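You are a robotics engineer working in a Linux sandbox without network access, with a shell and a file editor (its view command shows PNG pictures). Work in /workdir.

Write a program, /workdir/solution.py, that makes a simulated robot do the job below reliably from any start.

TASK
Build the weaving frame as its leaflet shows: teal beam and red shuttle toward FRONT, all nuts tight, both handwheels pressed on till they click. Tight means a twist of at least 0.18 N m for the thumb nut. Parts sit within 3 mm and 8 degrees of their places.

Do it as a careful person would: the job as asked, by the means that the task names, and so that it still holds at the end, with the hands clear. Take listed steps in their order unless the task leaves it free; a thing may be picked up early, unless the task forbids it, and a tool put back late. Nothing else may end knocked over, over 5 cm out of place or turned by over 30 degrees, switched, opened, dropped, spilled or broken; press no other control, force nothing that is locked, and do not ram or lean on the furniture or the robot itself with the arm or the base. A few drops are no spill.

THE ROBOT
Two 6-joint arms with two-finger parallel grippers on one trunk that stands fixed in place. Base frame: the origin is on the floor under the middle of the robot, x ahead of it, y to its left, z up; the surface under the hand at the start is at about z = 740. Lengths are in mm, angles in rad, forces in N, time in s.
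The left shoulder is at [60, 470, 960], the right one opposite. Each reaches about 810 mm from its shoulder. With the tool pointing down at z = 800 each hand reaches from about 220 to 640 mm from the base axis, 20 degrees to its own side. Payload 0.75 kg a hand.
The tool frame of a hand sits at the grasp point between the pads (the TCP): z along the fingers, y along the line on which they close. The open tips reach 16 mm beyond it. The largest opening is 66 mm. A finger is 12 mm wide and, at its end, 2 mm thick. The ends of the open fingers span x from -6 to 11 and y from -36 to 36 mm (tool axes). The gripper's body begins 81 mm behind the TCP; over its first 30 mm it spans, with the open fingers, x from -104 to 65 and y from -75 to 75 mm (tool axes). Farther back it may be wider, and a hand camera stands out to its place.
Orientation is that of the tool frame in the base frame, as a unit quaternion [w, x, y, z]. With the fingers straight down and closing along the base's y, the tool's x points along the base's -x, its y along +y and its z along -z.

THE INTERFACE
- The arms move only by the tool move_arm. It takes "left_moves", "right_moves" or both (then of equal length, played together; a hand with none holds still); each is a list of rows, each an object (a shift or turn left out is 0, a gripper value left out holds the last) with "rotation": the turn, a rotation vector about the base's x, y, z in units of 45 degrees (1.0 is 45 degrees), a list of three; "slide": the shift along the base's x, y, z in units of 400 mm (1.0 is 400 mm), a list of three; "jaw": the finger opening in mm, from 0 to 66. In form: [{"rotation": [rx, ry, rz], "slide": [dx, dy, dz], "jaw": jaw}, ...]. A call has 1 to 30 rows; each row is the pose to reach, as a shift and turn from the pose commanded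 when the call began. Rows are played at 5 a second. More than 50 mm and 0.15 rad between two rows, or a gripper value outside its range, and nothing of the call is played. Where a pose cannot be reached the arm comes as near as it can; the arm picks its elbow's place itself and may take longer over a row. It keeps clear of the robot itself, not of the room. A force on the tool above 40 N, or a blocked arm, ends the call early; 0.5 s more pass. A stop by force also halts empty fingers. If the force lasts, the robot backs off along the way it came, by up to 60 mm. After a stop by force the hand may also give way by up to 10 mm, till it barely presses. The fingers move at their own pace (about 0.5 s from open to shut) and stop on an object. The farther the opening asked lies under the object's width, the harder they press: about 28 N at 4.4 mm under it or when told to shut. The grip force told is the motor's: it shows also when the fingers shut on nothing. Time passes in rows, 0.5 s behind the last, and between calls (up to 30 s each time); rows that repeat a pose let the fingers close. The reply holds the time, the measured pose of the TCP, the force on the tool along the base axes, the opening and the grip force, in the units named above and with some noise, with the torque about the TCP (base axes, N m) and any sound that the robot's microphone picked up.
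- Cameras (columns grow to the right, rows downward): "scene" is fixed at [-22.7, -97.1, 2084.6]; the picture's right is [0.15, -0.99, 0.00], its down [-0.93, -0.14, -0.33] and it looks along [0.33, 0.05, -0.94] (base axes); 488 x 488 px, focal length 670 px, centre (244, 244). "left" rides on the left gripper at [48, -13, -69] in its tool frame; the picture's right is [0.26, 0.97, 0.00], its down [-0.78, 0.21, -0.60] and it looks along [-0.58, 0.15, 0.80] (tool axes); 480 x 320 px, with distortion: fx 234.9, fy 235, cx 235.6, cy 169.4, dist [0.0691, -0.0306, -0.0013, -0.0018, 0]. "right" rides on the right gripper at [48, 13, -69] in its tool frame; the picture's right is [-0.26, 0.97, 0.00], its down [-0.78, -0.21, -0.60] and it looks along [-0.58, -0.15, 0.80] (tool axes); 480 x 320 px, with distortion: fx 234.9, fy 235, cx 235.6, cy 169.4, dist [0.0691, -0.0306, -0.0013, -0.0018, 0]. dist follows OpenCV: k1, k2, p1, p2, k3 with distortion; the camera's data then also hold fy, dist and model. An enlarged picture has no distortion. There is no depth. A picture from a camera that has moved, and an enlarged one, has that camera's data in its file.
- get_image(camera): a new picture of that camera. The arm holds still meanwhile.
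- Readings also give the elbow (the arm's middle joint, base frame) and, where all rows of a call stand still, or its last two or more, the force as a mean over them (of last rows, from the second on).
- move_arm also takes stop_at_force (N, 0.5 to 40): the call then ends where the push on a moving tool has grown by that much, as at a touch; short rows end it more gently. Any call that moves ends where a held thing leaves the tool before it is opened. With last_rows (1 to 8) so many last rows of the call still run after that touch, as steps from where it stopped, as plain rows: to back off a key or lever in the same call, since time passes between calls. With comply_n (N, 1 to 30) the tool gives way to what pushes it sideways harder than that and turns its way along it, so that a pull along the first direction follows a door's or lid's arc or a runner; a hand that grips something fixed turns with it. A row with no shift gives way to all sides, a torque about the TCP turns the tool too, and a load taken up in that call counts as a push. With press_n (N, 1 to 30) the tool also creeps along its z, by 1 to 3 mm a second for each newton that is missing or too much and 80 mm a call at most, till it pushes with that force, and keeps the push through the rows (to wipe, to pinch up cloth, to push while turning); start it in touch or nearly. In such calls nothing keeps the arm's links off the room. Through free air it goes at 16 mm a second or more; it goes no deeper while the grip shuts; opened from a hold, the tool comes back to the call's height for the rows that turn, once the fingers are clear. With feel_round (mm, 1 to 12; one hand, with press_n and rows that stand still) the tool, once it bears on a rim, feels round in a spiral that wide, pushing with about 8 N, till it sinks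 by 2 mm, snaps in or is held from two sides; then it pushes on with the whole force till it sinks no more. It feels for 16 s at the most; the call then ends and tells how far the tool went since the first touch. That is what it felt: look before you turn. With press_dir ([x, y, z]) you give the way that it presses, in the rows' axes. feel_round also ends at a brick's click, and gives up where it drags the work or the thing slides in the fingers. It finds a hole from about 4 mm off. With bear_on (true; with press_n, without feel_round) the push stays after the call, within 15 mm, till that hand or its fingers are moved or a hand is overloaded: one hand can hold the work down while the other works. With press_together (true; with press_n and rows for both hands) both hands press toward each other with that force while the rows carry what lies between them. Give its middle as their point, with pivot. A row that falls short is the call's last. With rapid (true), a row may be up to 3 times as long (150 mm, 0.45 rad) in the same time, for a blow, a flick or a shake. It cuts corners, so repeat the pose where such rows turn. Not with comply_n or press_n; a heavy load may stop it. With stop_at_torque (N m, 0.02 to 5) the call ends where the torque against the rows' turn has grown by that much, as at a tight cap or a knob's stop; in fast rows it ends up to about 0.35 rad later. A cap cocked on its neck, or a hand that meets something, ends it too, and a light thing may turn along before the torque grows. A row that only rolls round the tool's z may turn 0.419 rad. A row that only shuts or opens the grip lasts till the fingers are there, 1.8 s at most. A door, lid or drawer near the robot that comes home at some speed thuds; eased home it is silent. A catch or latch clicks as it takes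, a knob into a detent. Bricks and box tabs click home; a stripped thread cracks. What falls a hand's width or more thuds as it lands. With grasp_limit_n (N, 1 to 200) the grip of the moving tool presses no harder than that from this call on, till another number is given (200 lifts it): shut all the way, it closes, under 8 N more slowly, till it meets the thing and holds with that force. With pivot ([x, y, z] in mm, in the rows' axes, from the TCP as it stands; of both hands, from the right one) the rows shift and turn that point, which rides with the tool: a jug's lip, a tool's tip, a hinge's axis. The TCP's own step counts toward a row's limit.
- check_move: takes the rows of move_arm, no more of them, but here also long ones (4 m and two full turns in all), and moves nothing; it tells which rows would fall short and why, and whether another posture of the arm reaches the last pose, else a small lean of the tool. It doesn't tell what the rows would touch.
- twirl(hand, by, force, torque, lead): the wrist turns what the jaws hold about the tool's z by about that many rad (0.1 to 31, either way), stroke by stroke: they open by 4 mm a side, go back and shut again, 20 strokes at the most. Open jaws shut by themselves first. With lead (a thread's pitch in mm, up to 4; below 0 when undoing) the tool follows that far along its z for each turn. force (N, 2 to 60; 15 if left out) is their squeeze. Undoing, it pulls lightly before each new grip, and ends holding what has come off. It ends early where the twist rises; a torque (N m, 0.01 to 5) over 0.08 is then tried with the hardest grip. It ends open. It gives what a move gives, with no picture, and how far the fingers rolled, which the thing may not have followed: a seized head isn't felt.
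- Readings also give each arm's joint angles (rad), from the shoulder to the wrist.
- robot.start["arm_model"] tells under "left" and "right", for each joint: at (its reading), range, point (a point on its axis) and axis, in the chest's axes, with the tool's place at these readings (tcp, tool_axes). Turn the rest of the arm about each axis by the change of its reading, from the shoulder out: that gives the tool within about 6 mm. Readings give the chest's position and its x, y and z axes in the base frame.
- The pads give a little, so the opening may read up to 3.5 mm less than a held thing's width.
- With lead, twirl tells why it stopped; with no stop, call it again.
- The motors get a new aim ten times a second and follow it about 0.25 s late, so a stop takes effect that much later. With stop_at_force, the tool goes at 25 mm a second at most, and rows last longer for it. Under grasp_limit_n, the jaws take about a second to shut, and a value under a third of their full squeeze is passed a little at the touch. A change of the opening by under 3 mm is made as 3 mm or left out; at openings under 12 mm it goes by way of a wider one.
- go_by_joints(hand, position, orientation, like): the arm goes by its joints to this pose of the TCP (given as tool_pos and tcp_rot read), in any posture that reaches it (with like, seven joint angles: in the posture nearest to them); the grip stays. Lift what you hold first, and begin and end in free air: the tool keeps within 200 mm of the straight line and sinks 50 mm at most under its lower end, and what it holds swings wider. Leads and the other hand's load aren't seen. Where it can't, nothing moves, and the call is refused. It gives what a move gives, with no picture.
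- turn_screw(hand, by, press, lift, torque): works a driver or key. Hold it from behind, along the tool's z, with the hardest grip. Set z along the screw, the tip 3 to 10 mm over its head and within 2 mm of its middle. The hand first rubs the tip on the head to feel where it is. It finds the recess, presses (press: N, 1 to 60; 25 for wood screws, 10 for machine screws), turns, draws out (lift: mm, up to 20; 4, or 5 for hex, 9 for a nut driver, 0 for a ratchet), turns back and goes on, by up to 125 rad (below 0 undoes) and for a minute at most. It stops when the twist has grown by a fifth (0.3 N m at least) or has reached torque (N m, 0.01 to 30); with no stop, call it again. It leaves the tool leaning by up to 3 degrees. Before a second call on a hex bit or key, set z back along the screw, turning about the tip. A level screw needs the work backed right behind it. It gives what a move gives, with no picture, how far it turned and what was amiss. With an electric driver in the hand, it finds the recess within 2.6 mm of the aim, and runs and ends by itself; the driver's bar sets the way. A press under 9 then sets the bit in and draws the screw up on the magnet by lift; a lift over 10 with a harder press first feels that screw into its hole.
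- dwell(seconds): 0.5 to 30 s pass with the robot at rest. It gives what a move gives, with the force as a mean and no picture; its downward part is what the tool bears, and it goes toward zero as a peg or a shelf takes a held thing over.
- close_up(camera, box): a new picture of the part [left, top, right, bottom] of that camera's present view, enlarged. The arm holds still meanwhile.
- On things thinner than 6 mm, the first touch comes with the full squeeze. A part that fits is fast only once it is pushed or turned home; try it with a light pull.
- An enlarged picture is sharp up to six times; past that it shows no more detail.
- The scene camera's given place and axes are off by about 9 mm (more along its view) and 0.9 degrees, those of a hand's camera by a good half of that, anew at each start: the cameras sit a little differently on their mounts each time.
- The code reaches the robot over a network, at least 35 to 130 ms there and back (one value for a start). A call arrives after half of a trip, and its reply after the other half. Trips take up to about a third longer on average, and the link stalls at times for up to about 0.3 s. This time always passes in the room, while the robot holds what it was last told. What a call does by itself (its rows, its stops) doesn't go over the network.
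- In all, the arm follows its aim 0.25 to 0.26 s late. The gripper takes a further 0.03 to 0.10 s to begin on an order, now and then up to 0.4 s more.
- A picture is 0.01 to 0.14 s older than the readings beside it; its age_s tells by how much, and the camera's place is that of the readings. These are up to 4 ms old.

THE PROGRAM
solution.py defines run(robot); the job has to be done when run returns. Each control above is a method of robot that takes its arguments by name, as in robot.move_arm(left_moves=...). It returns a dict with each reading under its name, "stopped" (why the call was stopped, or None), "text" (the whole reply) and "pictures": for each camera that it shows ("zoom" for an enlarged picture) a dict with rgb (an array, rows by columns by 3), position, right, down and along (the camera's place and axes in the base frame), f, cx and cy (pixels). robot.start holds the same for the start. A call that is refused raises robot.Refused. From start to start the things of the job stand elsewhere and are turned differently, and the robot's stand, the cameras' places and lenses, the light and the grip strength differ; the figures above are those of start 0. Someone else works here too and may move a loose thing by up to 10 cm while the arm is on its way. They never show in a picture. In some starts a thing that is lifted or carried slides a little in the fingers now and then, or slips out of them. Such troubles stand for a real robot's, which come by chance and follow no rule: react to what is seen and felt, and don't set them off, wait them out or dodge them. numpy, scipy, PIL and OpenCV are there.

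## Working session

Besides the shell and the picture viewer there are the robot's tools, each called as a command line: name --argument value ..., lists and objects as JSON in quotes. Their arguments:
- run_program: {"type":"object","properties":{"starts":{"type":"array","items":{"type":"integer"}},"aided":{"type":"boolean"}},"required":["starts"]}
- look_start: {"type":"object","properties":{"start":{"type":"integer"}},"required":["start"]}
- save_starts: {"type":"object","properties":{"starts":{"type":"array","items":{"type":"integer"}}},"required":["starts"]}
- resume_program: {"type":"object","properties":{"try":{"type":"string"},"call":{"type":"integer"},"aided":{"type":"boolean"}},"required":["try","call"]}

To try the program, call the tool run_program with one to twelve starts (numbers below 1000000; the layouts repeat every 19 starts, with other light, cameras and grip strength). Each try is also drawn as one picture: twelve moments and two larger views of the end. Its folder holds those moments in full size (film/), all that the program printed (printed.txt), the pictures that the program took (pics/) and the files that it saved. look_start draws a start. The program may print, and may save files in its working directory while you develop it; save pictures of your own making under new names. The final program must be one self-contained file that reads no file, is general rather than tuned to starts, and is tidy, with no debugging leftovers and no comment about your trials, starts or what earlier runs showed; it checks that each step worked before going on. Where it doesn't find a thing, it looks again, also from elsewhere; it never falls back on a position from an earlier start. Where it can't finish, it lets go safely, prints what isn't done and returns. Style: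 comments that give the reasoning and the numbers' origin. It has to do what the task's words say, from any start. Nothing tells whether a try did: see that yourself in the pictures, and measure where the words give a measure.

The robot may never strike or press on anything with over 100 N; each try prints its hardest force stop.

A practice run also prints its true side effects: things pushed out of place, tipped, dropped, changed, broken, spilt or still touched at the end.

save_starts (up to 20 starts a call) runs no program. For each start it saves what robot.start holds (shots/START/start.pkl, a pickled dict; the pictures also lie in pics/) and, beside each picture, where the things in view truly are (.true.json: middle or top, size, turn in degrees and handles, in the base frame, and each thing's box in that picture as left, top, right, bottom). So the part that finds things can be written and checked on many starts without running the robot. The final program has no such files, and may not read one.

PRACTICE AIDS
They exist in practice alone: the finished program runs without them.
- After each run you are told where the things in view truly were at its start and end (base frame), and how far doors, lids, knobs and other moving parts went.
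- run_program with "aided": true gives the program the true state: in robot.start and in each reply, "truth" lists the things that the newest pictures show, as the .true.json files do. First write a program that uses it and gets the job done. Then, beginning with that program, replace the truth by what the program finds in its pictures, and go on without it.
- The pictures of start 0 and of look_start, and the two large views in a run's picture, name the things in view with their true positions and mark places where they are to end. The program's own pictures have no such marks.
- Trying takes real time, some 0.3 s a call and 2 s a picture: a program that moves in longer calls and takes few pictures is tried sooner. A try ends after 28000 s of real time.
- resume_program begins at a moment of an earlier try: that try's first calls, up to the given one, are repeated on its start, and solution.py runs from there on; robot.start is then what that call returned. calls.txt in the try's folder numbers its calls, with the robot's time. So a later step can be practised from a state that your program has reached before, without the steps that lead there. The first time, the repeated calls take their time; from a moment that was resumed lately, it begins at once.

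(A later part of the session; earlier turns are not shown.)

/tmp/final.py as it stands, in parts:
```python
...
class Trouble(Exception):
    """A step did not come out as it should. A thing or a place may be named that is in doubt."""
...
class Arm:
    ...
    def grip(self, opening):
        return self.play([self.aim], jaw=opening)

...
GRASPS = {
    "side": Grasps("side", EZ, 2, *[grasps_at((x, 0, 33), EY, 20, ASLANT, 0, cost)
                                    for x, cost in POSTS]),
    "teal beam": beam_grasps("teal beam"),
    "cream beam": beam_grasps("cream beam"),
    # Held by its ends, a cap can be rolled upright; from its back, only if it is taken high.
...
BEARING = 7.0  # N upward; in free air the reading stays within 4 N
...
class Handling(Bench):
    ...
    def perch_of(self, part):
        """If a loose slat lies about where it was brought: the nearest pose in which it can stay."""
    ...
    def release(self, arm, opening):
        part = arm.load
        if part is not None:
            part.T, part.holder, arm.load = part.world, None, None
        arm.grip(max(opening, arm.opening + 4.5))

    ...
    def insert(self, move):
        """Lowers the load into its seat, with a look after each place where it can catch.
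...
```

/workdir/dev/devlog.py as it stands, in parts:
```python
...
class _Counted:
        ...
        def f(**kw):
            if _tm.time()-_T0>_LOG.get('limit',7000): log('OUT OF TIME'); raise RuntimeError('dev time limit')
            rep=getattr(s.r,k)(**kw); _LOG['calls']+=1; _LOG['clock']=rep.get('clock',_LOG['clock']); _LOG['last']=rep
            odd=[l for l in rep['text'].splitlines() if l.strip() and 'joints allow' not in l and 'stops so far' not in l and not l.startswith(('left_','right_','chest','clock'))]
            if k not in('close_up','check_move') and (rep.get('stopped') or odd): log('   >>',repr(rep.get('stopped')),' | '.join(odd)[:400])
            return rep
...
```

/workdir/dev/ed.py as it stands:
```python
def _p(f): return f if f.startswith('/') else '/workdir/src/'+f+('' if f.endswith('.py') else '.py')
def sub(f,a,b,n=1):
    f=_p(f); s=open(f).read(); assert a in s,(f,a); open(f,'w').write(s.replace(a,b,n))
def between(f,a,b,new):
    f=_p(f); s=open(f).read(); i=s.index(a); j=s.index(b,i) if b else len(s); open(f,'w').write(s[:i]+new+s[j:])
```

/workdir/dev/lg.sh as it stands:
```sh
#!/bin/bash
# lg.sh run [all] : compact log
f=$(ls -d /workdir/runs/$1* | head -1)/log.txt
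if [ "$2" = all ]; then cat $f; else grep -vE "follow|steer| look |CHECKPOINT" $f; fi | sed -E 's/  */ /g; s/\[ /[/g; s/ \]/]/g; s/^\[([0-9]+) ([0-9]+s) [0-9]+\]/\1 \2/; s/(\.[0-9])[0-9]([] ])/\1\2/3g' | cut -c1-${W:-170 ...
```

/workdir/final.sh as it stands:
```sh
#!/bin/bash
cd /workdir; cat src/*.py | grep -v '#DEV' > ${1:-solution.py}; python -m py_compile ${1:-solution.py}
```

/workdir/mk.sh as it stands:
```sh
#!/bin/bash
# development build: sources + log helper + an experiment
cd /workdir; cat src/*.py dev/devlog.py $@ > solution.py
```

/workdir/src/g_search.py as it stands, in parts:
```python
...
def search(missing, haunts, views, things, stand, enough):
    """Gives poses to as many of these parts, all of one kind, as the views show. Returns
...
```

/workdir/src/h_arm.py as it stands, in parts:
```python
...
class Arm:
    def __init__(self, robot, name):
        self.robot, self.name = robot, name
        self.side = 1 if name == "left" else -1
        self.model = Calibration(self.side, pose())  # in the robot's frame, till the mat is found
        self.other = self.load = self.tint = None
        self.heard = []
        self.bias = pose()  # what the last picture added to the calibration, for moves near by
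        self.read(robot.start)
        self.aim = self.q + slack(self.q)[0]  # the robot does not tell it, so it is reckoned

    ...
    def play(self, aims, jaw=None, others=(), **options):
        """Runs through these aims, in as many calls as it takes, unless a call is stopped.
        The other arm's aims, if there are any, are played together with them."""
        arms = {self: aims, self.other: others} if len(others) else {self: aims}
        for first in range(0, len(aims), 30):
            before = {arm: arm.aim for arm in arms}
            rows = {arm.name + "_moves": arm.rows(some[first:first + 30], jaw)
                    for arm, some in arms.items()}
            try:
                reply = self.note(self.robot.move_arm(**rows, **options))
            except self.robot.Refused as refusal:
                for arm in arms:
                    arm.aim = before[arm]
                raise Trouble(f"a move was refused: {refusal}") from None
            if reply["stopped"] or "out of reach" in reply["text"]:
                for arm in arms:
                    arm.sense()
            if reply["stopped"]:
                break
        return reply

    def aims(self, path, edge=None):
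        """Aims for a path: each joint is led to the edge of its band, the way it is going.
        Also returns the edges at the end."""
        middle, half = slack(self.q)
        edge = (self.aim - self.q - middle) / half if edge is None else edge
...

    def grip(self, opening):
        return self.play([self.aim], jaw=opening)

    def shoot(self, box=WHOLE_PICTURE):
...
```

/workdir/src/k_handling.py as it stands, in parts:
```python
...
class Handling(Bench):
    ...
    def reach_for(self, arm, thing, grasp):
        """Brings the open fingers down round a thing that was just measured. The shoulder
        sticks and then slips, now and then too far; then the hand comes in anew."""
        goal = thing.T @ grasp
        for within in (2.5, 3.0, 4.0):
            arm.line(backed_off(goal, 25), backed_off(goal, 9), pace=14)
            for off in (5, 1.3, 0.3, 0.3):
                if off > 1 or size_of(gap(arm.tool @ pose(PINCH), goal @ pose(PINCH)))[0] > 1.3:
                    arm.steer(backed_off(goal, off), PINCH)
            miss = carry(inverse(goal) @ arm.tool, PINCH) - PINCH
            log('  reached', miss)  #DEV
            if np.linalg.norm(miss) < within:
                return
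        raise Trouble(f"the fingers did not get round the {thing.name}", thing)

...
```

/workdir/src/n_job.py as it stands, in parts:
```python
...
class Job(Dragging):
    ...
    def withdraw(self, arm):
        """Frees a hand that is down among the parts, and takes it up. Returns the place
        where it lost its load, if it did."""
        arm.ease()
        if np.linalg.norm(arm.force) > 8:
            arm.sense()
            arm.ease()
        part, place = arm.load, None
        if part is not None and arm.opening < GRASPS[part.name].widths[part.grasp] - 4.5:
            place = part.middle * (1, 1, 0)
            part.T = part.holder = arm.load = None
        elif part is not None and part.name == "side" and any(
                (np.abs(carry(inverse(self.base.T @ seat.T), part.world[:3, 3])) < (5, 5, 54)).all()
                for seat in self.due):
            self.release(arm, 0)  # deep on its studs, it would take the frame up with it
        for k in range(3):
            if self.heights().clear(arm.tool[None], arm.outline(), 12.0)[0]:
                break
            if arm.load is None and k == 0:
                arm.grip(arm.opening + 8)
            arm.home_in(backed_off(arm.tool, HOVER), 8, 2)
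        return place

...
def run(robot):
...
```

```bash
cd /workdir/dev; grep -n "^PLAYS\|^HOVER\|^PINCH" -B2 -A2 ../src/*.py | cut -c1-160; cat > t113.py <<'E'
import glob,re,subprocess,sys,numpy as np
rows=[]
for d in sorted(glob.glob('/workdir/runs/06[0-47]_start*')):
    name=d.split('/')[-1]
    out=subprocess.run(['./lg.sh',name,'all'],capture_output=True,text=True,env={'W':'250','PATH':'/usr/bin:/bin:/usr/local/bin'}).stdout.splitlines()
    what=''
    for i,l in enumerate(out):
        m=re.match(r'\d+ \d+s (MOVE|PLAN) (.{8})',l)
        if m: what=m[2] if m[1]=='MOVE' else 'drag'
        if re.match(r'\d+ \d+s reached',l):
            j=i-1; F=[]
            while ' follow ' not in out[j]:
                v=re.findall(r'\[(.*?)\]',out[j])
                if ' steer ' in out[j]: F.insert(0,np.array(v[2].split(),float))
                j-=1
            v=re.findall(r'\[(.*?)\]',out[j]); e=np.array(v[0].split(),float)
            miss=np.array(re.findall(r'\[(.*?)\]',l)[0].split(),float)
            rows.append((name,l.split()[0],what,e[:3],[round(np.linalg.norm(f)) for f in F],[round(f[2]) for f in F],miss,out[i+1].split(' ',2)[2][:30]))
print(len(rows))
lat=np.array([np.hypot(*r[3][:2]) for r in rows]); print('lateral at 9mm',np.percentile(lat,[50,90,97,99,99.7]).round(1))
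mz=np.array([max(r[5]) for r in rows]); print('max Fz',np.percentile(mz,[50,90,97,99,99.7]).round(1))
for r in rows:
    if max(r[5])>8 or max(r[4])>13: print(*r)
E
python t113.py
```

```text
../src/j_grasps.py-4-# ======================================================================================
../src/j_grasps.py-5-
../src/j_grasps.py:6:PINCH = np.array([3.4, 0.0, 13.0])  # between the fingertips, 3 mm short of their ends
../src/j_grasps.py:7:HOVER = 45.0  # so far off a grasp, the fingers are clear of the part
../src/j_grasps.py-8-ALL_ROUND = range(-165, 181, 15)
../src/j_grasps.py-9-ASLANT = (-55, -45, -30, -15, 0, 15, 30, 45, 55)
../src/j_grasps.py-10-# How far each finger opens beyond the part, the margin that it then keeps from other things,
../src/j_grasps.py-11-# and the cost of that. Costs count in about a half of what it takes to move a part once.
../src/j_grasps.py:12:PLAYS = [(9.0, 3.5, 0.0), (6.0, 2.0, 0.3), (4.0, 2.0, 0.6), (3.0, 0.8, 1.2)]
../src/j_grasps.py-13-
../src/j_grasps.py-14-
1405
lateral at 9mm [1.2 2.6 3.6 4.3 5.6]
max Fz [ 2.  2.  3. 19. 25.]
060_start77 1505 drag [-1.5  -2.56 -5.04] [8, 13, 16, 19] [8, 12, 15, 19] [ 8.1  1.8 -6.7] lagging [-0.51 -2.92 -4.6 -9.4
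060_start77 1511 drag [-0.55 -3.02 -4.6 ] [11, 16, 20, 25] [11, 16, 20, 25] [ 8.55  0.76 -8.8 ] lagging [0.1 -3.27 -4.86 -5. 1
060_start77 1517 drag [-0.02 -3.34 -4.6 ] [10, 16, 19, 25] [10, 15, 19, 25] [ 8.57  0.31 -9.1 ] TROUBLE the fingers did not ge
060_start77 1533 drag [-4.45 -2.46 -3.5 ] [6, 9, 17, 20] [6, 9, 17, 20] [ 7.98  2.72 -8.3 ] lagging [-2.31 -3.91 -2.5 -2.6
060_start77 1539 drag [-2.33 -4.22 -2.3 ] [5, 9, 14, 19] [5, 9, 14, 19] [ 8.02  1.24 -8.4 ] lagging [-2.54 -2.24 -4.7 -10.
060_start77 1545 drag [-2.65 -2.34 -4.3 ] [9, 13, 18, 22] [9, 13, 18, 22] [ 7.85  1.63 -8.4 ] TROUBLE the fingers did not ge
060_start77 1560 drag [-2.58 -2.77 -3.7 ] [6, 10, 15, 19] [6, 10, 14, 19] [ 8.38  1.42 -8.7 ] lagging [-2.96 -2.75 -4.0 -6.7
060_start77 1566 drag [-2.95 -2.81 -4.  ] [5, 8, 13, 17] [5, 8, 13, 17] [ 7.69  2.07 -7.2 ] lagging [-0.73 -2.79 -5.0 -9.0
060_start77 1572 drag [-0.74 -2.98 -4.9 ] [9, 13, 18, 25] [8, 13, 18, 25] [ 8.39  0.57 -9.  ] TROUBLE the fingers did not ge
060_start77 1587 drag [-2.25 -2.67 -4.9 ] [8, 11, 16, 22] [8, 11, 16, 22] [ 8.29  1.81 -8.5 ] lagging [-2.23 -3.15 -3.8 -5.2
060_start77 1593 drag [-2.31 -3.32 -3.6 ] [10, 12, 18, 22] [10, 12, 18, 22] [ 8.05  1.23 -9.3 ] lagging [-0.37 -3.55 -4.1 -7.9
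060_start77 1599 drag [-0.45 -3.63 -4.  ] [10, 13, 19, 26] [10, 12, 19, 25] [ 8.33  0.62 -6.  ] TROUBLE the fingers did not ge
061_start87 460 drag [ -6.18  -1.68 -10.9 ] [12, 17, 26, 32] [11, 17, 24, 30] [ 15.98  -3.04 -10.1 ] lagging [-6.14 -2.6 -10.12 -16
061_start87 466 drag [ -6.3   -2.76 -10.03] [9, 15, 23, 32] [9, 15, 22, 30] [ 15.51  -3.42 -11.6 ] lagging [-5.45 -2.59 -10.7 -16
061_start87 472 drag [ -5.66  -2.8  -10.61] [9, 17, 23, 32] [9, 16, 22, 30] [ 15.58  -3.71 -11.6 ] TROUBLE the fingers did not ge
067_start112 749 nut righ [-1.91  3.78 -1.4 ] [16, 30, 7, 28] [15, 28, 7, 26] [-4.14 -4.72 -6.9 ] follow right 5 [0.67 1.55 0.5 
067_start112 754 nut righ [0.67 1.55 0.5 ] [2, 1, 11, 21] [2, 1, 10, 19] [ 1.14 -2.13 -1.1 ] gripped 0.0 25.5
```

```bash
cd /workdir/dev; cat > /tmp/x.py <<'E'
from ed import *
sub('k_handling','''            for off in (5, 1.3, 0.3, 0.3):
''','''            for off in (5, 1.3, 0.3, 0.3):
                if arm.force[2] > BEARING + 2:
                    raise Trouble(f"a finger came down on the {thing.name} or beside it", thing)
''')
E
PYTHONPATH=. python /tmp/x.py; echo 114; W=140 ./lg.sh 067_start114 | grep -v "sliding" | awk '/MOVE shuttle/{f=1} f' | head -75
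```

```text
114
1104 1663s MOVE shuttle right 3.38 to [-30. 0.] lean [0. -0.26 -0.9]
1107 1672s measure shuttle 1 tries 0 0.91 [-0.17 -0.9 0.8 -2.8 4.8 1.1]
1107 1672s odd 0.0
1111 1676s reached [-0.27 0. -0.32]
1112 1677s gripped 9.6 6
1113 1679s >> 'stopped in row 5 (right hand): the held thing left the tool; the commanded pose is now the measured one' stopped in row 5 (ri
1114 1679s measure shuttle 1 tries 0 0.56 [-2.11 0.0 0.0 0.0 -1.7 -6.5]
1115 1685s lagging [0.49 2.4 5.88 11.2 3.8 6.3] [1.0 0.8 0.8 -0.2 1.2 -2.0]
1116 1687s watch 38
1117 1692s lagging [-4.46 -1.87 -2.3 -2.0 -1.8 -13.7] [0.3 0.1 2.3 1.8 0.9 -0.3]
1120 1693s measure base 16 tries 0 0.87 [-0.24 -0.2 -0.0 -0.0 -0.2 -0.8]
1120 1693s measure base 16 tries 0 0.73 [0.33 0.2 0.0 0.6 -0.0 -1.1]
1120 1693s measure shuttle 1 tries 12 0.27 [0.44 0.0 0.3 0.9 -26.1 0.3]
1120 1693s peck 0 height 31.88 True [1.06 2.6 -31.8 15.1 2.5 1.9]
1129 1701s lowered 15.05 of 15.5 owed 0.11 [0.4 1.3 -15.0 12.7 3.5 6.3] [-2.7 -4.7 0.9]
1131 1701s measure base 16 tries 0 0.88 [-0.44 -0.2 -0.0 -0.0 -0.1 -0.2]
1131 1701s measure base 16 tries 0 0.79 [0.21 0.1 -0.0 0.3 -0.0 -2.0]
1131 1701s measure shuttle 1 tries 12 0.22 [1.01 0.0 0.2 0.1 -4.0 0.1]
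1131 1701s peck 1 height 14.95 False [-0.28 0.9 -14.9 13.3 3.4 4.6]
1137 1706s lowered 5.05 of 7.5 owed 0 [1.76 2.4 -5.0 25.3 -6.9 0.6] [-3.6 -6.7 0.8]
1139 1706s measure base 16 tries 0 0.89 [-0.28 -0.2 -0.0 -0.0 0.0 0.8]
1139 1706s measure base 16 tries 0 0.86 [0.6 0.2 -0. 0.29 0. 1.5]
1139 1706s measure shuttle 1 tries 12 0.26 [0.82 0.0 -1.5 0.6 -18.9 0.4]
1139 1706s peck 2 height 5.45 False [1.29 2.0 -5.4 25.4 -5.6 2.5]
1148 1714s lowered 0.06 of 0.0 owed 3.52 [-0.6 -1.5 -0.0 20.7 3.0 -4.8] [1.6 1.9 1.2]
1150 1717s lagging [-1.51 -2.66 -4.0 -8.9 -0.8 1.8] [1.0 0.8 0.7 -0.2 1.3 -2.1]
1152 1718s measure base 16 tries 0 0.88 [-0.39 -0.1 -0.1 -0.0 -0.0 0.7]
1152 1718s SEATED? shuttle [[0.25, 0.21, 0.22, 0.23, 0.22, 0.22, 0.22, 0.15]]
1156 1733s measure base 16 tries 0 0.73 [0.21 0.2 -0.1 -0.3 -0.1 1.5]
1156 1733s SEATED? shuttle [[0.25, 0.22, 0.23, 0.23, 0.23, 0.22, 0.22, 0.15], [0.17, 0.27, 0.16, 0.21, 0.14, 0.14, 0.13, 0.13]]
1159 1743s frame 0.82 [0.5 -0.09 0.3 -2.1 -3.3 -0.8]
1159 1743s measure base 16 tries 0 0.81 [-0.09 -0.0 -0.0 -0.0 -0.0 0.5]
1160 1748s lagging [-3.88 -3.81 -3.0 22.1 15.2 -3.5] [0.7 -0.6 2.1 -0.0 1.5 0.7]
1163 1754s measure base 16 tries 0 0.77 [-0.12 -0.2 -0.2 -0.2 0.0 -0.3]
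1163 1754s SEATED? shuttle [[0.24, 0.21, 0.22, 0.23, 0.23, 0.22, 0.2, 0.15], [0.15, 0.26, 0.16, 0.21, 0.15, 0.14, 0.14, 0.14], [0.1, 0.12, 0
1166 1763s measure base 16 tries 0 0.89 [0.14 0.1 0.1 0.0 0.2 -0.1]
1166 1763s SEATED? shuttle [[0.25, 0.21, 0.22, 0.22, 0.22, 0.23, 0.21, 0.16], [0.16, 0.27, 0.17, 0.21, 0.16, 0.14, 0.14, 0.13], [0.1, 0.13, 
1166 1763s TROUBLE the shuttle does not sit in its place 
1170 1771s frame 0.86 [-0.17 -0.0 0.1 0.3 0.4 1.0]
1170 1771s measure base 16 tries 0 0.87 [0.03 0.0 0.0 0.1 0.0 -0.0]
1173 1779s MOVE shuttle left 3.66 to [-30. 0.] lean [0. 0. -1.]
1175 1784s measure base 16 tries 0 0.97 [0.06 0.0 -0.0 0.2 0.0 1.7]
1175 1784s odd 0.0
1179 1788s reached [0.25 0.21 0.6]
1180 1789s gripped 0.0 6
1180 1789s TROUBLE the fingers shut to 0.0 mm on the shuttle 
1188 1807s frame 0.82 [0.2 0.03 -0.2 0.8 -2.1 -2.5]
1188 1807s measure base 16 tries 0 0.8 [-0.14 -0.1 -0.01 0.1 -0.0 -0.1]
1191 1815s measure shuttle 1 tries 6 0.15 [-0.32 0.4 0.0 30.4 0.7 -5.5]
1193 1821s measure shuttle 1 tries 20 0.42 [0.03 -23.5 -1.9 425.4 -19.0 -19.5]
1193 1821s found shuttle 0.8 [-75.4 -244.7 24.4] [-0. -0. 1.] 0
1193 1821s MOVE shed stick right 3.5 to [30. 0.] lean [0. 0. -1.]
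1194 1826s lagging [3.42 -4.5 -1.96 -21.5 -0.5 -3.2] [0.7 -0.6 2.2 -0.0 1.5 0.7]
1197 1832s measure shed stick 1 tries 0 0.89 [-0.08 0.7 0.1 1.9 8.7 1.2]
1197 1832s odd 0.0
1202 1836s reached [-0.98 -0.61 0.8]
1203 1837s gripped 4.7 6
1205 1839s measure shed stick 1 tries 0 0.73 [0.57 0.0 0.0 0.7 -0.0 1.5]
1206 1845s watch 51
1209 1849s measure base 16 tries 0 0.91 [-0.22 -0.2 0.1 -0.3 -0.0 1.6]
1209 1849s measure base 16 tries 0 0.85 [0.35 0.0 -0.0 0.5 0.0 -2.4]
1209 1849s measure shed stick 1 tries 12 0.45 [0.36 0.0 0.5 -0.0 0.3 -1.2]
1209 1849s peck 0 height 35.48 False [0.73 -1.3 -35.4 -0.2 -3.6 0.2]
1219 1858s lowered 14.09 of 15.5 owed 1.41 [-0.0 -0.3 -14.0 3.0 6.7 4.5] [-1.4 -2.4 -0.4]
1221 1858s measure base 16 tries 0 0.9 [-0.51 0.01 0.0 -0.4 0.0 1.9]
1221 1858s measure base 16 tries 0 0.74 [0.45 -0.1 -0.4 -0.0 0.2 -2.6]
1221 1858s measure shed stick 1 tries 12 0.46 [-0.15 -0.0 0.0 0.0 -3.1 -0.5]
1221 1858s peck 1 height 14.47 False [-0.59 0.0 -14.4 3.6 6.8 3.6]
1226 1862s lowered 7.12 of 7.5 owed 0.65 [1.1 -0.0 -7.1 9.7 2.7 -2.6] [-1.3 -1.0 1.5]
1228 1862s measure base 16 tries 0 0.92 [-0.1 0.2 0.2 -0.46 -0.0 1.2]
1228 1862s measure base 16 tries 0 0.75 [1.09 -0.1 -0.2 -0.0 0.2 -1.6]
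1228 1862s measure shed stick 1 tries 12 0.51 [0.18 -0.0 0.2 0.1 -4.6 -0.9]
1228 1862s peck 2 height 7.1 False [1.58 0.18 -7.1 8.4 2.4 -2.3]
1236 1869s lowered 0.34 of 0.0 owed 3.04 [1.1 -0.7 -0.3 25.5 23.8 -3.5] [-7.8 -4.4 5.7]
1239 1872s measure base 16 tries 0 0.91 [-0.99 0.0 0.1 -0.3 -0.1 1.2]
```

```bash
cd /workdir/dev; echo 117; W=150 ./lg.sh 067_start117 all | awk '$1>=60 && $1<=125' | grep -v steer | head -60;  W=170 ./lg.sh 067_start117 all | grep -B7 "held up"
```

```text
117
60 115s #22 look left True [-0.5 0.4 0.4 -0.2 0.3 0.4] 2 0.82
61 119s follow left 14 [-1.19 -0.62 -1.5 -1.9 8.3 -1.9] [3.6 0.9 -1.7]
62 119s #23 look left True [0.3 -0.3 0.1 1.2 1.6 -0.3] 0 0.71
64 128s follow left 39 [-0.85 2.62 -1.5 11.0 10.9 10.9] [1.1 -2.0 -2.]
65 128s #24 look left True [-0.2 -0. 0.1 -0.2 -0.4 -0.2] 0 0.76
65 128s found cap 1.11 [63.7 273.7 10.5] [0.01 -0.0 1.] -73
65 128s found cap 1.11 [-89.4 312.5 7.2] [0.16 -0.0 0.9] 166
65 128s found cap 1.04 [-102.3 372.1 1.6] [0. 0.1 1.] 119
65 128s found cap 1.01 [171.2 273.9 2.4] [0.16 -0. 0.9] 30
65 128s CHECKPOINT 65
65 128s MOVE side left 2.38 to [0. 70.] lean [0.26 0. -0.9]
66 144s lagging [2.46 -3.11 3.0 -6.3 8.7 -1.1] [0.7 0.7 1.2 -0.2 0.9 -2.3]
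67 146s follow left 22 [1.94 -2.78 2.9 -4.7 10.3 -1.0] [-1.2 1.4 0.2]
68 146s #25 look left True [0.4 -0.1 -0.1 -0.2 1.3 0.3] 1 0.68
68 146s measure side 1 tries 0 0.92 [0.3 0.87 -0.1 17.4 -4.0 1.1]
68 146s odd 0.0
69 148s follow left 5 [-1.97 -2.44 -0.7 0.3 5.8 -8.1] [1.1 -0.5 1.7]
72 150s reached [-0.33 -0.9 -0.62]
73 151s gripped 19.2 20
74 152s >> 'stopped in row 5 (left hand): the held thing left the tool; the commanded pose is now the measured one' stopped in row 5 (left hand): the 
74 152s follow left 5 [0.64 0.72 0.8 0.6 -3.6 9.7] [-0.2 0.5 -2.2]
75 152s #26 look left True [-0.1 0.1 0.1 0.8 -0.7 -0.4] 0 0.63
75 152s measure side 1 tries 5 0.74 [-0.47 2.8 0.7 -24.5 -102.0 14.3]
75 152s TROUBLE no free way for the left arm 
75 152s CHECKPOINT 75
78 157s lagging [2.1 -1.81 7.11 -9.3 -14.8 -2.8] [0.7 0.6 1.2 -0.1 1.1 -2.3]
79 158s follow left 5 [2.11 -1.8 6.51 -8.1 -15.5 -3.5] [-0.1 0.7 -2.5]
82 167s follow left 34 [-0.93 -1.9 -0.38 2.4 -5.7 -7.4] [2.4 -1.2 1.5]
83 171s follow right 16 [-0.61 1.42 2.4 8.8 -5.1 4.4] [-5.3 -5.1 -1.7]
84 171s #27 look right True [-0. 0.2 -0.2 -0. -1.2 0.2] 1 0.87
84 171s frame 0.95 [-0.12 -0.0 0.4 -0.0 -0.6 -1.2]
84 171s measure base 1 tries 0 0.95 [0.11 -0.0 0.1 0.0 -0.3 0.1]
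85 175s follow right 16 [0.08 -1.76 -1.3 -11.2 3.0 1.8] [1.2 1.5 2.1]
86 179s follow left 15 [1.59 0.44 1.5 -3.7 -3.1 6.6] [-5.8 4.1 -0.0]
87 179s #28 look left True [-0.1 -0. -0.1 0.1 0.1 -0.3] 0 0.61
87 179s measure side 1 tries 0 0.91 [0.27 0.4 -0.4 7.0 -2.2 0.2]
87 179s measure cap 1 tries 0 1.03 [0.45 0.4 -0.6 -1.6 -10.8 -3.1]
87 179s found side 0.98 [36.2 158. 23.4] [0.01 -0.0 1.] 179
87 179s CHECKPOINT 87
87 179s MOVE side left 3.07 to [0. 70.] lean [-0.26 0. -0.9]
88 186s follow left 29 [-1.18 -0.35 -0.5 -1.8 -6. 5.4] [3.3 -3.0 -1.9]
89 186s #29 look left True [0.1 -0. -0.2 -0. 1. -0.1] 0 0.6
89 186s measure side 1 tries 0 1.01 [1.35 -1.0 -0.0 -28.2 -16.6 3.4]
89 186s odd 0.0
90 188s follow left 5 [-0.24 0.54 -1.0 2.9 1.9 -1.1] [0.6 -1.5 0.2]
94 191s reached [-0.3 -0.57 2.89]
95 193s follow left 6 [-0.67 -0.86 0.2 2.2 1.4 -10.1] [-0.1 -0.9 2.2]
98 195s reached [-0.35 -0.86 0.4]
99 196s gripped 19.2 20
100 198s >> 'stopped in row 5 (left hand): the held thing left the tool; the commanded pose is now the measured one' stopped in row 5 (left hand): the
100 198s follow left 5 [0.76 -1.28 1.2 -5.6 -4.7 -4.6] [0.0 -1.6 -1.1]
101 198s #30 look left True [0.1 -0.1 0.1 1. -0.7 -0.] 1 0.59
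101 198s measure side 1 tries 1 0.73 [1.82 1.9 0.5 -30.6 -6.0 10.0]
102 200s lagging [5.69 4.24 4.0 1.3 -7.8 11.1] [0.8 0.9 0.5 -0.1 1.4 -2.2]
103 202s follow left 8 [5.28 4.45 3.8 2.0 -6.4 11.1] [-6.0 6.2 -0.9]
104 202s #31 look left True [-0.4 -0. -0.3 -0.6 0.2 -0.3] 2 0.64
104 202s measure base 1 tries 0 0.95 [0. 0.19 -0.0 0.1 -0.0 -0.0]
104 202s measure side 1 tries 12 0.06 [-0.06 0.4 -0.1 7.6 2.5 6.3]
104 202s TROUBLE the side does not show in the hand 
104 202s CHECKPOINT 104
319 492s gripped 18.9 20
320 494s follow left 5 [0.96 0.54 0.2 4.4 -1.8 0.8] [0.1 -1. -2.8]
321 494s #68 look left True [-0.1 0.3 0.1 -0.8 0.8 0.5] 1 0.55
321 494s measure cap 1 tries 0 0.83 [-0. 1.32 -0.2 13.3 -1.2 9.0]
322 495s >> 'stopped in row 5 (left hand): the held thing left the tool; the commanded pose is now the measured one' stopped in row 5 (left hand): the held thing left the
322 495s follow left 80 [-149.31 -234.41 31.6 -87.6 10.3 1008.4] [-0.1 0.4 -2.5]
322 495s travel [-0.61 -0.03 0.1 0.3 -0.0 4.4]
322 495s TROUBLE the left arm was held up on its way 
```

```bash
cd /workdir/dev; cat > t114.py <<'E'
import glob,re,subprocess,sys,numpy as np
for d in sorted(glob.glob('/workdir/runs/0[56]*_start*')):
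    name=d.split('/')[-1]
    out=subprocess.run(['./lg.sh',name,'all'],capture_output=True,text=True,env={'W':'250','PATH':'/usr/bin:/bin:/usr/local/bin'}).stdout.splitlines()
    what='';lastg=0
    for i,l in enumerate(out):
        m=re.match(r'\d+ \d+s (MOVE|PLAN) (.{8})',l)
        if m: what=m[2] if m[1]=='MOVE' else 'drag'
        if ' gripped ' in l: lastg=int(l.split()[0])
        if 'left the tool' in l:
            c=int(l.split()[0]); row=re.search(r'row (\d+)',l)[1]
            nxt=next((x for x in out[i+1:] if 'TROUBLE' in x or ' MOVE ' in x or ' PLAN ' in x or ' END' in x),'0 0')
            prev=out[i-1].split()[2]; after=out[i+1].split()[2]
            fnd=next((x.split(' ',2)[2][:60] for x in out[i+1:i+400] if ' found ' in x),'')
            print(name[:3]+name[9:].rjust(4),c,what,'+%d'%(c-lastg),'row',row,prev,after,'| +%d'%(int(nxt.split()[0])-c),' '.join(nxt.split()[2:])[:45],'|',fnd)
E
python t114.py; grep -h "left the tool" ../runs/067_start114/log.txt | head -1; grep -n "left the" ../src/*.py; sed -n 1112,1115p ../runs/067_start114/calls.txt | cut -c1-300
```

```text
057  73 858 nut left +1 row 5 gripped follow | +1 TROUBLE the nut does not show in the hand | found nut 0.8 [-102. 327.9 8.3] [-0. 0. 1.] -178
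057  74 54 side lef +1 row 5 gripped follow | +16 TROUBLE the side does not show in the hand | found side 0.91 [37. 156.7 22.] [-0. -0. 1.] 0
057  74 807 nut left +83 row 28 steer stroke | +3 TROUBLE a nut is not on its stud | 
060  77 853 nut left +1 row 5 gripped follow | +1 TROUBLE the nut does not show in the hand | found nut 0.84 [-130.9 334.3 7.8] [-0. -0. 1.] -179
060  77 1100 shuttle  +1 row 5 gripped follow | +6 TROUBLE the shuttle does not show in the hand | found shuttle 0.56 [-75.5 -244.9 24.3] [-0. 0.01 1.] 0
060  81 317 nut righ +3 row 5 measure follow | +0 TROUBLE the right arm was held up on its way | found nut 0.72 [-119.6 53. 8.8] [-0.01 0. 1.] 1
060  84 1156 shuttle  +1 row 5 gripped follow | +1 TROUBLE the shuttle does not show in the hand | found shuttle 0.79 [-84. 42.8 64.] [-0.02 -0.0 1.] -18
061  87 626 shed sti +1 row 5 gripped follow | +7 TROUBLE the shed stick does not show in the h | found shed stick 0.91 [-26.5 -247. 24.6] [-0. -0.01 1.] -1
064 108 1369 shuttle  +3 row 21 measure follow | +0 TROUBLE the right arm was held up on its way | 
064 110 637 nut left +3 row 10 measure follow | +0 TROUBLE the left arm was held up on its way | found nut 0.82 [-81.9 256.4 8.5] [0. 0. 1.] 0
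067 114 1113 shuttle  +1 row 5 gripped follow | +53 TROUBLE the shuttle does not sit in its place | found shuttle 0.8 [-75.4 -244.7 24.4] [-0. -0. 1.] 0
067 117 74 side lef +1 row 5 gripped follow | +1 TROUBLE no free way for the left arm | found side 0.98 [36.2 158. 23.4] [0.01 -0.0 1.] 179
067 117 100 side lef +1 row 5 gripped follow | +4 TROUBLE the side does not show in the hand | found side 0.85 [32. 157.1 22.7] [-0. 0.05 1.] 0
067 117 322 cap left +3 row 5 measure follow | +0 TROUBLE the left arm was held up on its way | found cap 0.98 [70.8 277.3 10.7] [-0.03 -0.0 1.] -65
[1113 1679s 3634]    >> 'stopped in row 5 (right hand): the held thing left the tool; the commanded pose is now the measured one' stopped in row 5 (right hand): the held thing left the tool; the commanded pose is now the measured one
1112 1677.2 s move_arm
1113 1678.6 s move_arm
1114 1678.7 s close_up
1115 1685.0 s move_arm
```

```bash
cd /workdir/dev; cat > /tmp/x.py <<'E'
from ed import *
sub('h_arm','''        self.heard = []
''','''        self.heard = []
        self.emptied = False  # whether the robot has told that the thing last gripped is gone
''')
sub('h_arm','''            if reply["stopped"]:
                break
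        return reply
''','''            if reply["stopped"]:
                for arm in arms:
                    if arm.load and f"{arm.name} hand): the held thing left" in reply["stopped"]:
                        arm.emptied = True
                        raise Trouble(f"the {arm.load.name} has slipped from the fingers")
                break
        return reply
''')
sub('h_arm','''    def grip(self, opening):
''','''    def grip(self, opening):
        self.emptied = False
''')
sub('n_job','''        if part is not None and arm.opening < GRASPS[part.name].widths[part.grasp] - 4.5:
            place = part.middle * (1, 1, 0)
            part.T = part.holder = arm.load = None
''','''        if part and (arm.emptied or arm.opening < GRASPS[part.name].widths[part.grasp] - 4.5):
            self.release(arm, 0)
            place, part.T = part.middle * (1, 1, 0), self.perch_of(part)
''')
sub('n_job','''        elif part is not None and part.name == "side" and any(''','''        elif part and part.name == "side" and any(''')
E
PYTHONPATH=. python /tmp/x.py; grep -n "^class Thing" -A24 ../src/*.py | cut -d- -f3-; echo 115; W=150 ./lg.sh 067_start115 | grep -B9 -A1 "no free way"; W=170 ./lg.sh 067_start115 | grep -B24 -A3 "does not click"; echo 113;  W=150 ./lg.sh 067_start113 | grep -B7 -A12 "not on its stud"
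```

```text
../src/b_solids.py:81:class Thing:
    """A shape with a pose: in the room, or in the tool frame of the arm that holds it."""

    def __init__(self, name, shape, T=None, holder=None):
        self.name, self.shape, self.T, self.holder = name, shape, T, holder
        self.seat = None  # its place in the frame, once it is there
        self.grasp = None  # the number of the grasp by which it was last taken

    @property
    def world(self):
        return self.T if self.holder is None else self.holder.tool @ self.T

    @property
    def middle(self):
        return carry(self.world, self.shape.middle)

115
64 133s found cap 1.02 [167.7 276.1 5.4] [0.31 -0.0 0.9] -15
64 133s found cap 0.98 [104.9 369. 1.9] [0.01 0.1 0.9] 76
64 133s MOVE side left 3.08 to [0. 70.] lean [0.71 0. -0.7]
66 146s measure side 1 tries 0 1.08 [-0.12 0.1 0.1 -0.2 0.5 0.2]
66 146s odd 0.0
70 150s reached [-0.03 -0.25 -0.3]
71 151s gripped 19.2 20
72 153s lagging [3.18 -3.4 7.82 -13.1 -13.5 2.3] [0.9 0.7 1.5 -1.0 0.6 -1.4]
74 154s measure side 1 tries 0 0.89 [0.28 0.1 -0.9 -7.1 0.7 -1.7]
74 154s TROUBLE no free way for the left arm 
78 168s lagging [-2.13 0.76 -4.7 1.0 -11.1 -8.9] [0.6 -0.6 2.1 0.0 1.5 0.6]
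1056 1706s measure wheel 1 tries 0 0.83 [-0.3 -0.31 0.1 -4.4 -7.2 0.]
1056 1706s odd 0.0
1060 1710s lowered 0.93 of 0.5 owed 0.78 [0.1 0.1 -0.9 3.0 -2.9 3.4] [-1.4 0.9 2.5]
1063 1713s measure wheel 1 tries 0 0.88 [0.65 -0.8 1.0 -16.7 -28.8 0.1]
1063 1713s MOVE wheel left 5.43 to [66. -89.] lean [0. 0.71 -0.7]
1066 1724s measure wheel 1 tries 0 0.89 [0.02 0.0 -1. 19.6 24.4 0.0]
1066 1724s odd 0.0
1071 1728s reached [2.15 1.03 1.9]
1076 1733s reached [-1.95 -2.26 -1.0]
1081 1738s reached [-0.59 -0.66 -0.6]
1082 1739s gripped 38.6 39.8
1084 1741s measure wheel 1 tries 0 0.79 [1.15 -0.9 0.9 6.5 -3.0 0.0]
1086 1750s lagging [-4.07 1.97 -7.3 9.6 8.9 -12.1] [0.2 1.0 1.0 1.1 1.4 -0.0]
1091 1761s holding [3.88 4.97 24.4] [0.0 2.8 -6.1 7.9 -8.9 1.8]
1092 1762s lagging [3.93 0.88 3.3 -3.2 -12.3 2.8] [0.2 1.0 1.0 1.1 1.3 -0.0]
1095 1764s measure wheel 1 tries 0 0.82 [0.09 -0.7 -0.1 3.4 -6.1 1.7]
1095 1764s measure base 14 tries 0 0.55 [0.02 -0.3 -0.1 -0.5 0.1 -1.9]
1106 1773s touched [0.68 -15.96 0.0] [-3.3 1.5 2.1]
1107 1778s rubbed [1.4] [-8.88 -5.8 -0.5] [-0.62 1.1 -0.5 0.] [-3.3 0.5 4.1]
1109 1783s shoved 12 [] [4.85 8.67 2.9] [-4.5 -1.6 23.4] [0.2 0.6 0.0 -2.4 3.1 1.0]
1110 1787s shoved 18 [] [9.66 11.04 2.6] [-5.5 -1.1 26.0] [-0.8 0.1 -0.1 1.1 4.0 -4.5]
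1111 1789s >> 'stopped in row 7 (left hand): the arm was blocked; the commanded pose is now the measured one' stopped in row 7 (left hand): the arm was blocked; the comma
1111 1789s shoved 23 [] [-4.49 1.42 2.1] [-0.2 0.4 2.9] [-0.5 0.7 2.6 9.4 -7.3 -14.0]
1114 1793s lagging [6.66 2.84 6.0 0.6 -20.7 16.3] [0.2 1.1 0.9 1.1 1.4 -0.0]
1116 1795s TROUBLE the wheel does not click on its stub 
1121 1802s lagging [-2.06 -3.95 -4.0 -16.8 10.5 1.8] [0.9 0.9 0.7 0.0 1.2 2.5]
1125 1810s frame 0.77 [-0.56 0.1 0.0 1.1 8.6 -1.1]
1125 1810s measure base 14 tries 0 0.76 [0.23 0.1 -0.0 0.2 0.3 0.0]
113
603 831s stroke 4.82 2.69 0 0.1 [1.5 -1.9 1.9] 24.6
606 836s measure base 10 tries 0 0.29 [0.13 -0.3 0.0 0.0 0.0 0.7]
606 836s measure nut 1 tries 4 0.68 [-0.12 0.1 -0.6 0.1 -0.0 0.]
609 840s >> 'stopped in row 5 (left hand): the torque grew by the amount asked; the commanded pose is now the measured one' stopped in row 5 (left han
609 840s stroke 3.34 -2.18 1 -0.2 [-1.1 1.8 -0.3] 24.8
611 841s measure base 10 tries 0 0.21 [-0.63 0.9 -0. -0.0 -0.0 3.4]
611 841s measure nut 1 tries 4 0.68 [-0.98 0.7 -0.0 0.0 -0.0 -0.]
611 841s TROUBLE a nut is not on its stud 
614 845s lagging [2.2 -2.58 4.3 -13.77 -6.8 1.6] [1.1 0.6 1.1 0. 1.3 2.1]
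619 855s frame 0.99 [-2.61 5.8 0.6 5.9 15.4 12.3]
619 855s measure base 10 tries 0 0.98 [-0.07 0.3 0.0 0.3 0.9 -3.5]
622 863s measure nut 1 tries 0 0.86 [2.36 -2.3 0.2 12.8 49.5 -0.0]
622 863s measure nut 1 tries 0 0.84 [0.23 -0.2 -0.1 2.0 -4.2 0.]
622 863s measure nut 1 tries 6 0.0 [0. 0. -0. 0. -0. 0.]
624 868s measure nut 1 tries 0 0.77 [-0.21 -0.3 -0.3 -19.3 9.7 0.1]
626 872s measure base 10 tries 0 0.67 [0.91 0.3 -0.0 -0.0 -0.2 3.4]
631 877s reached [-0.02 0.35 1.0]
633 879s measure base 10 tries 0 0.79 [-1.63 -0.3 -0.0 0.1 0.0 -12.7]
633 879s measure nut 1 tries 0 0.79 [0.47 -1.5 -2.9 0.3 -0.5 -0.0]
641 888s >> 'stopped in row 3 (left hand): the torque grew by the amount asked; the commanded pose is now the measured one' stopped in row 3 (left han
```

```bash
cd /workdir/dev; echo 122; W=150 ./lg.sh 067_start122 | sed -n '/forced re-survey/,/RESURV/p' | head -50; W=150 ./lg.sh 067_start122 | grep " found cap" | head -4; echo 118; W=150 ./lg.sh 067_start118 | sed -n '/forced re-survey/,/RESURV/p'; echo 119; W=150 ./lg.sh 067_start119 | grep -B14 -A12 "cannot be set down"
```

```text
122
418 946s TROUBLE (forced re-survey)
423 957s >> None taken
423 957s mat [385. 40. 749.] -2.0
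430 962s mount left [-2.5 0.17 5.31 5.6 -3.4 -7.3] 0.98
452 992s mount right [6.42 -6.41 -6.8 0.0 2.9 6.9] 0.96
469 1019s frame 0.95 [0.15 0.8 1.0 9.6 -4.9 10.0]
469 1019s measure base 7 tries 0 0.94 [-0.02 -0.2 0.2 0.0 -0.5 -2.1]
469 1019s found heddle 0.83 [148.1 -244.7 46.8] [0. 0. 1.] 0
469 1019s found shuttle 0.87 [-75. -244.7 24.1] [0. -0. 1.] 0
469 1019s found shed stick 0.97 [-27.9 -245. 24.2] [-0.01 0. 1.] 0
469 1019s found wheel 0.8 [-134. -220. 23.5] [-0. -0.01 1.] 0
469 1019s found wheel 0.76 [-133.8 -149.9 23.9] [-0. 0. 1.] 0
469 1019s found nut 0.9 [-124. 32.3 8.5] [-0. -0.01 1.] 0
469 1019s found nut 0.85 [-124.9 146.2 8.4] [-0.01 -0. 1.] 179
469 1019s found nut 0.84 [-124.8 270.2 8.2] [-0. -0. 1.] 178
469 1019s found nut 0.81 [-125.1 208.1 8.6] [0. 0. 1.] -179
469 1019s found cap 1.08 [17.3 341.2 10.1] [0.02 0.1 0.9] 78
469 1019s found cap 1.01 [124.8 383.8 0.9] [0.14 0.9 0.0] 172
477 1047s found cap 1.08 [17.3 341.2 10.5] [-0.01 0.0 1.] 78
477 1047s found cap 1.0 [124.6 383.8 1.] [0.15 0.99 -0.0] 171
479 1060s frame 1.01 [0.34 -0.1 0.0 -2.9 -5.4 0.1]
479 1060s measure base 7 tries 0 1.01 [-0.01 -0.0 0.0 -0.0 -0.6 -1.6]
479 1060s RESURVEYED
45 57s found cap 0.84 [-59.9 278.5 12.6] [0.02 -0. 1.] 167
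45 57s found cap 0.75 [17.5 345.1 11.6] [0.01 0.1 0.9] 77
45 57s found cap 0.71 [126.8 387.1 4.7] [0.13 0.9 0.1] 175
48 94s found cap 0.66 [146.1 275.8 11.2] [-0.02 0. 1.] -143
118
312 452s TROUBLE (forced re-survey)
317 462s >> None taken
317 462s mat [390. -80. 749.] 0.0
324 468s mount left [4.35 4.98 -2.4 -1.4 -0.6 -7.5] 0.98
346 498s mount right [-10.52 -0.86 3.2 0.3 -4.9 4.7] 0.95
364 523s frame 0.71 [-0.95 -0.7 0.8 3.3 4.5 -0.1]
364 523s measure base 6 tries 0 0.71 [0.44 -0.4 0.0 -0. -0.1 1.5]
364 523s found heddle 0.75 [147.8 -244.9 47.] [0.01 -0.0 1.] 0
364 523s found shuttle 0.81 [-74.9 -244.7 23.2] [-0. -0.01 1.] 0
364 523s found shed stick 0.91 [-27.7 -245.1 23.1] [0. 0. 1.] 0
364 523s found wheel 0.74 [-133.8 -220. 23.8] [0. -0.01 1.] 1
364 523s found wheel 0.73 [-134. -150.1 23.3] [-0. 0.01 1.] -1
364 523s found nut 0.85 [-105.8 281.1 8.7] [-0. -0. 1.] -2
364 523s found nut 0.84 [-121.1 -292.7 7.3] [-0.01 -0. 1.] 179
364 523s found nut 0.81 [-125.1 146.2 8.5] [-0. 0. 1.] -4
364 523s found nut 0.75 [-125.2 208.1 8.6] [0.01 0. 1.] -3
364 523s found cap 1.03 [-120.2 395.4 1.] [-0.73 0.6 0.0] -133
364 523s found cap 1.01 [162.7 344.2 7.7] [0.17 0.2 0.9] -63
364 523s found cap 1.0 [-28.6 293.7 7.5] [0.16 0.12 0.9] -178
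377 563s found cap 1.08 [-28.8 294.8 7.2] [0.15 0.0 0.9] -179
377 563s found cap 1.04 [-120.3 395.5 0.9] [-0.73 0.6 0.0] -133
377 563s found cap 1.0 [162.9 344.2 7.3] [0.17 0.29 0.9] -63
381 583s frame 0.7 [0.14 0.67 0.9 6.1 0.3 -3.6]
381 583s measure base 6 tries 0 0.71 [0.08 -0.2 0.1 0.0 -0.1 -0.5]
381 583s RESURVEYED
119
312 414s measure cap 1 tries 0 0.79 [0.4 -0.28 -0.6 1.5 -2.7 11.5]
312 414s SEATED? cap True 1.19 [0.4 -0.28 -0.6 1.5 -2.7 11.5]
312 414s MOVE cap left 3.47 to [-95. -70.] lean [0. -0.5 -0.87]
314 418s measure cap 1 tries 5 0.65 [0.79 0.9 3.0 -236.5 92.2 50.7]
314 418s odd 0.0
314 418s TROUBLE the cap lies otherwise than planned for 
318 424s frame 0.86 [0.18 -1.0 0.2 -6.5 -0.1 4.6]
318 424s measure base 7 tries 0 0.85 [-0.21 -0.3 -0.0 -0.1 -0.1 -3.7]
318 424s MOVE cap left 4.04 to [-95. -70.] lean [0. -0.5 -0.87]
320 428s measure cap 1 tries 11 0.55 [-0.05 1.1 -0.1 57.3 -3.0 -17.0]
320 428s odd 0.0
325 433s reached [-0.5 -0.95 1.33]
326 435s gripped 55.5 56
328 436s measure cap 1 tries 7 0.82 [-1.9 3.11 -9.3 338.6 42.4 -20.9]
328 436s TROUBLE as it lies in the hand, the cap cannot be set down as planned 
333 449s frame 0.78 [0.49 -0.1 1.1 -10.0 7.4 1.1]
333 449s measure base 7 tries 0 0.81 [-0.13 -0.2 0.0 0.0 0.0 -0.0]
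333 449s PLAN [(-39, 110, 9)] ['nut', 'nut'] 8.19
333 449s MOVE nut right 2.35 to [-121.51 -319. 0.0] lean [0.2 0. -0.9]
336 464s measure nut 1 tries 4 0.68 [-0.14 0.2 0.4 3.1 8.8 0.0]
336 464s odd 0.0
341 469s reached [-1.8 0.71 1.73]
346 475s reached [-1.56 0.21 1.4]
347 476s gripped 24.9 25.5
349 477s measure nut 1 tries 2 0.72 [0.51 0.1 -0.1 0.3 0.0 -0.0]
351 483s measure nut 1 tries 1 0.75 [-0.05 -0.1 0.1 0.2 -0.4 0.]
351 483s odd 0.0
```

```bash
cd /workdir; ./final.sh /tmp/final.py; python dev/unused.py /tmp/final.py; awk 'length>104{print FILENAME": "FNR}' /tmp/final.py; ./mk.sh; python -m py_compile solution.py; cp -r src dev/src_bak9
```

```text
unused ['_', 'run']
undefined {'refusal'}
```

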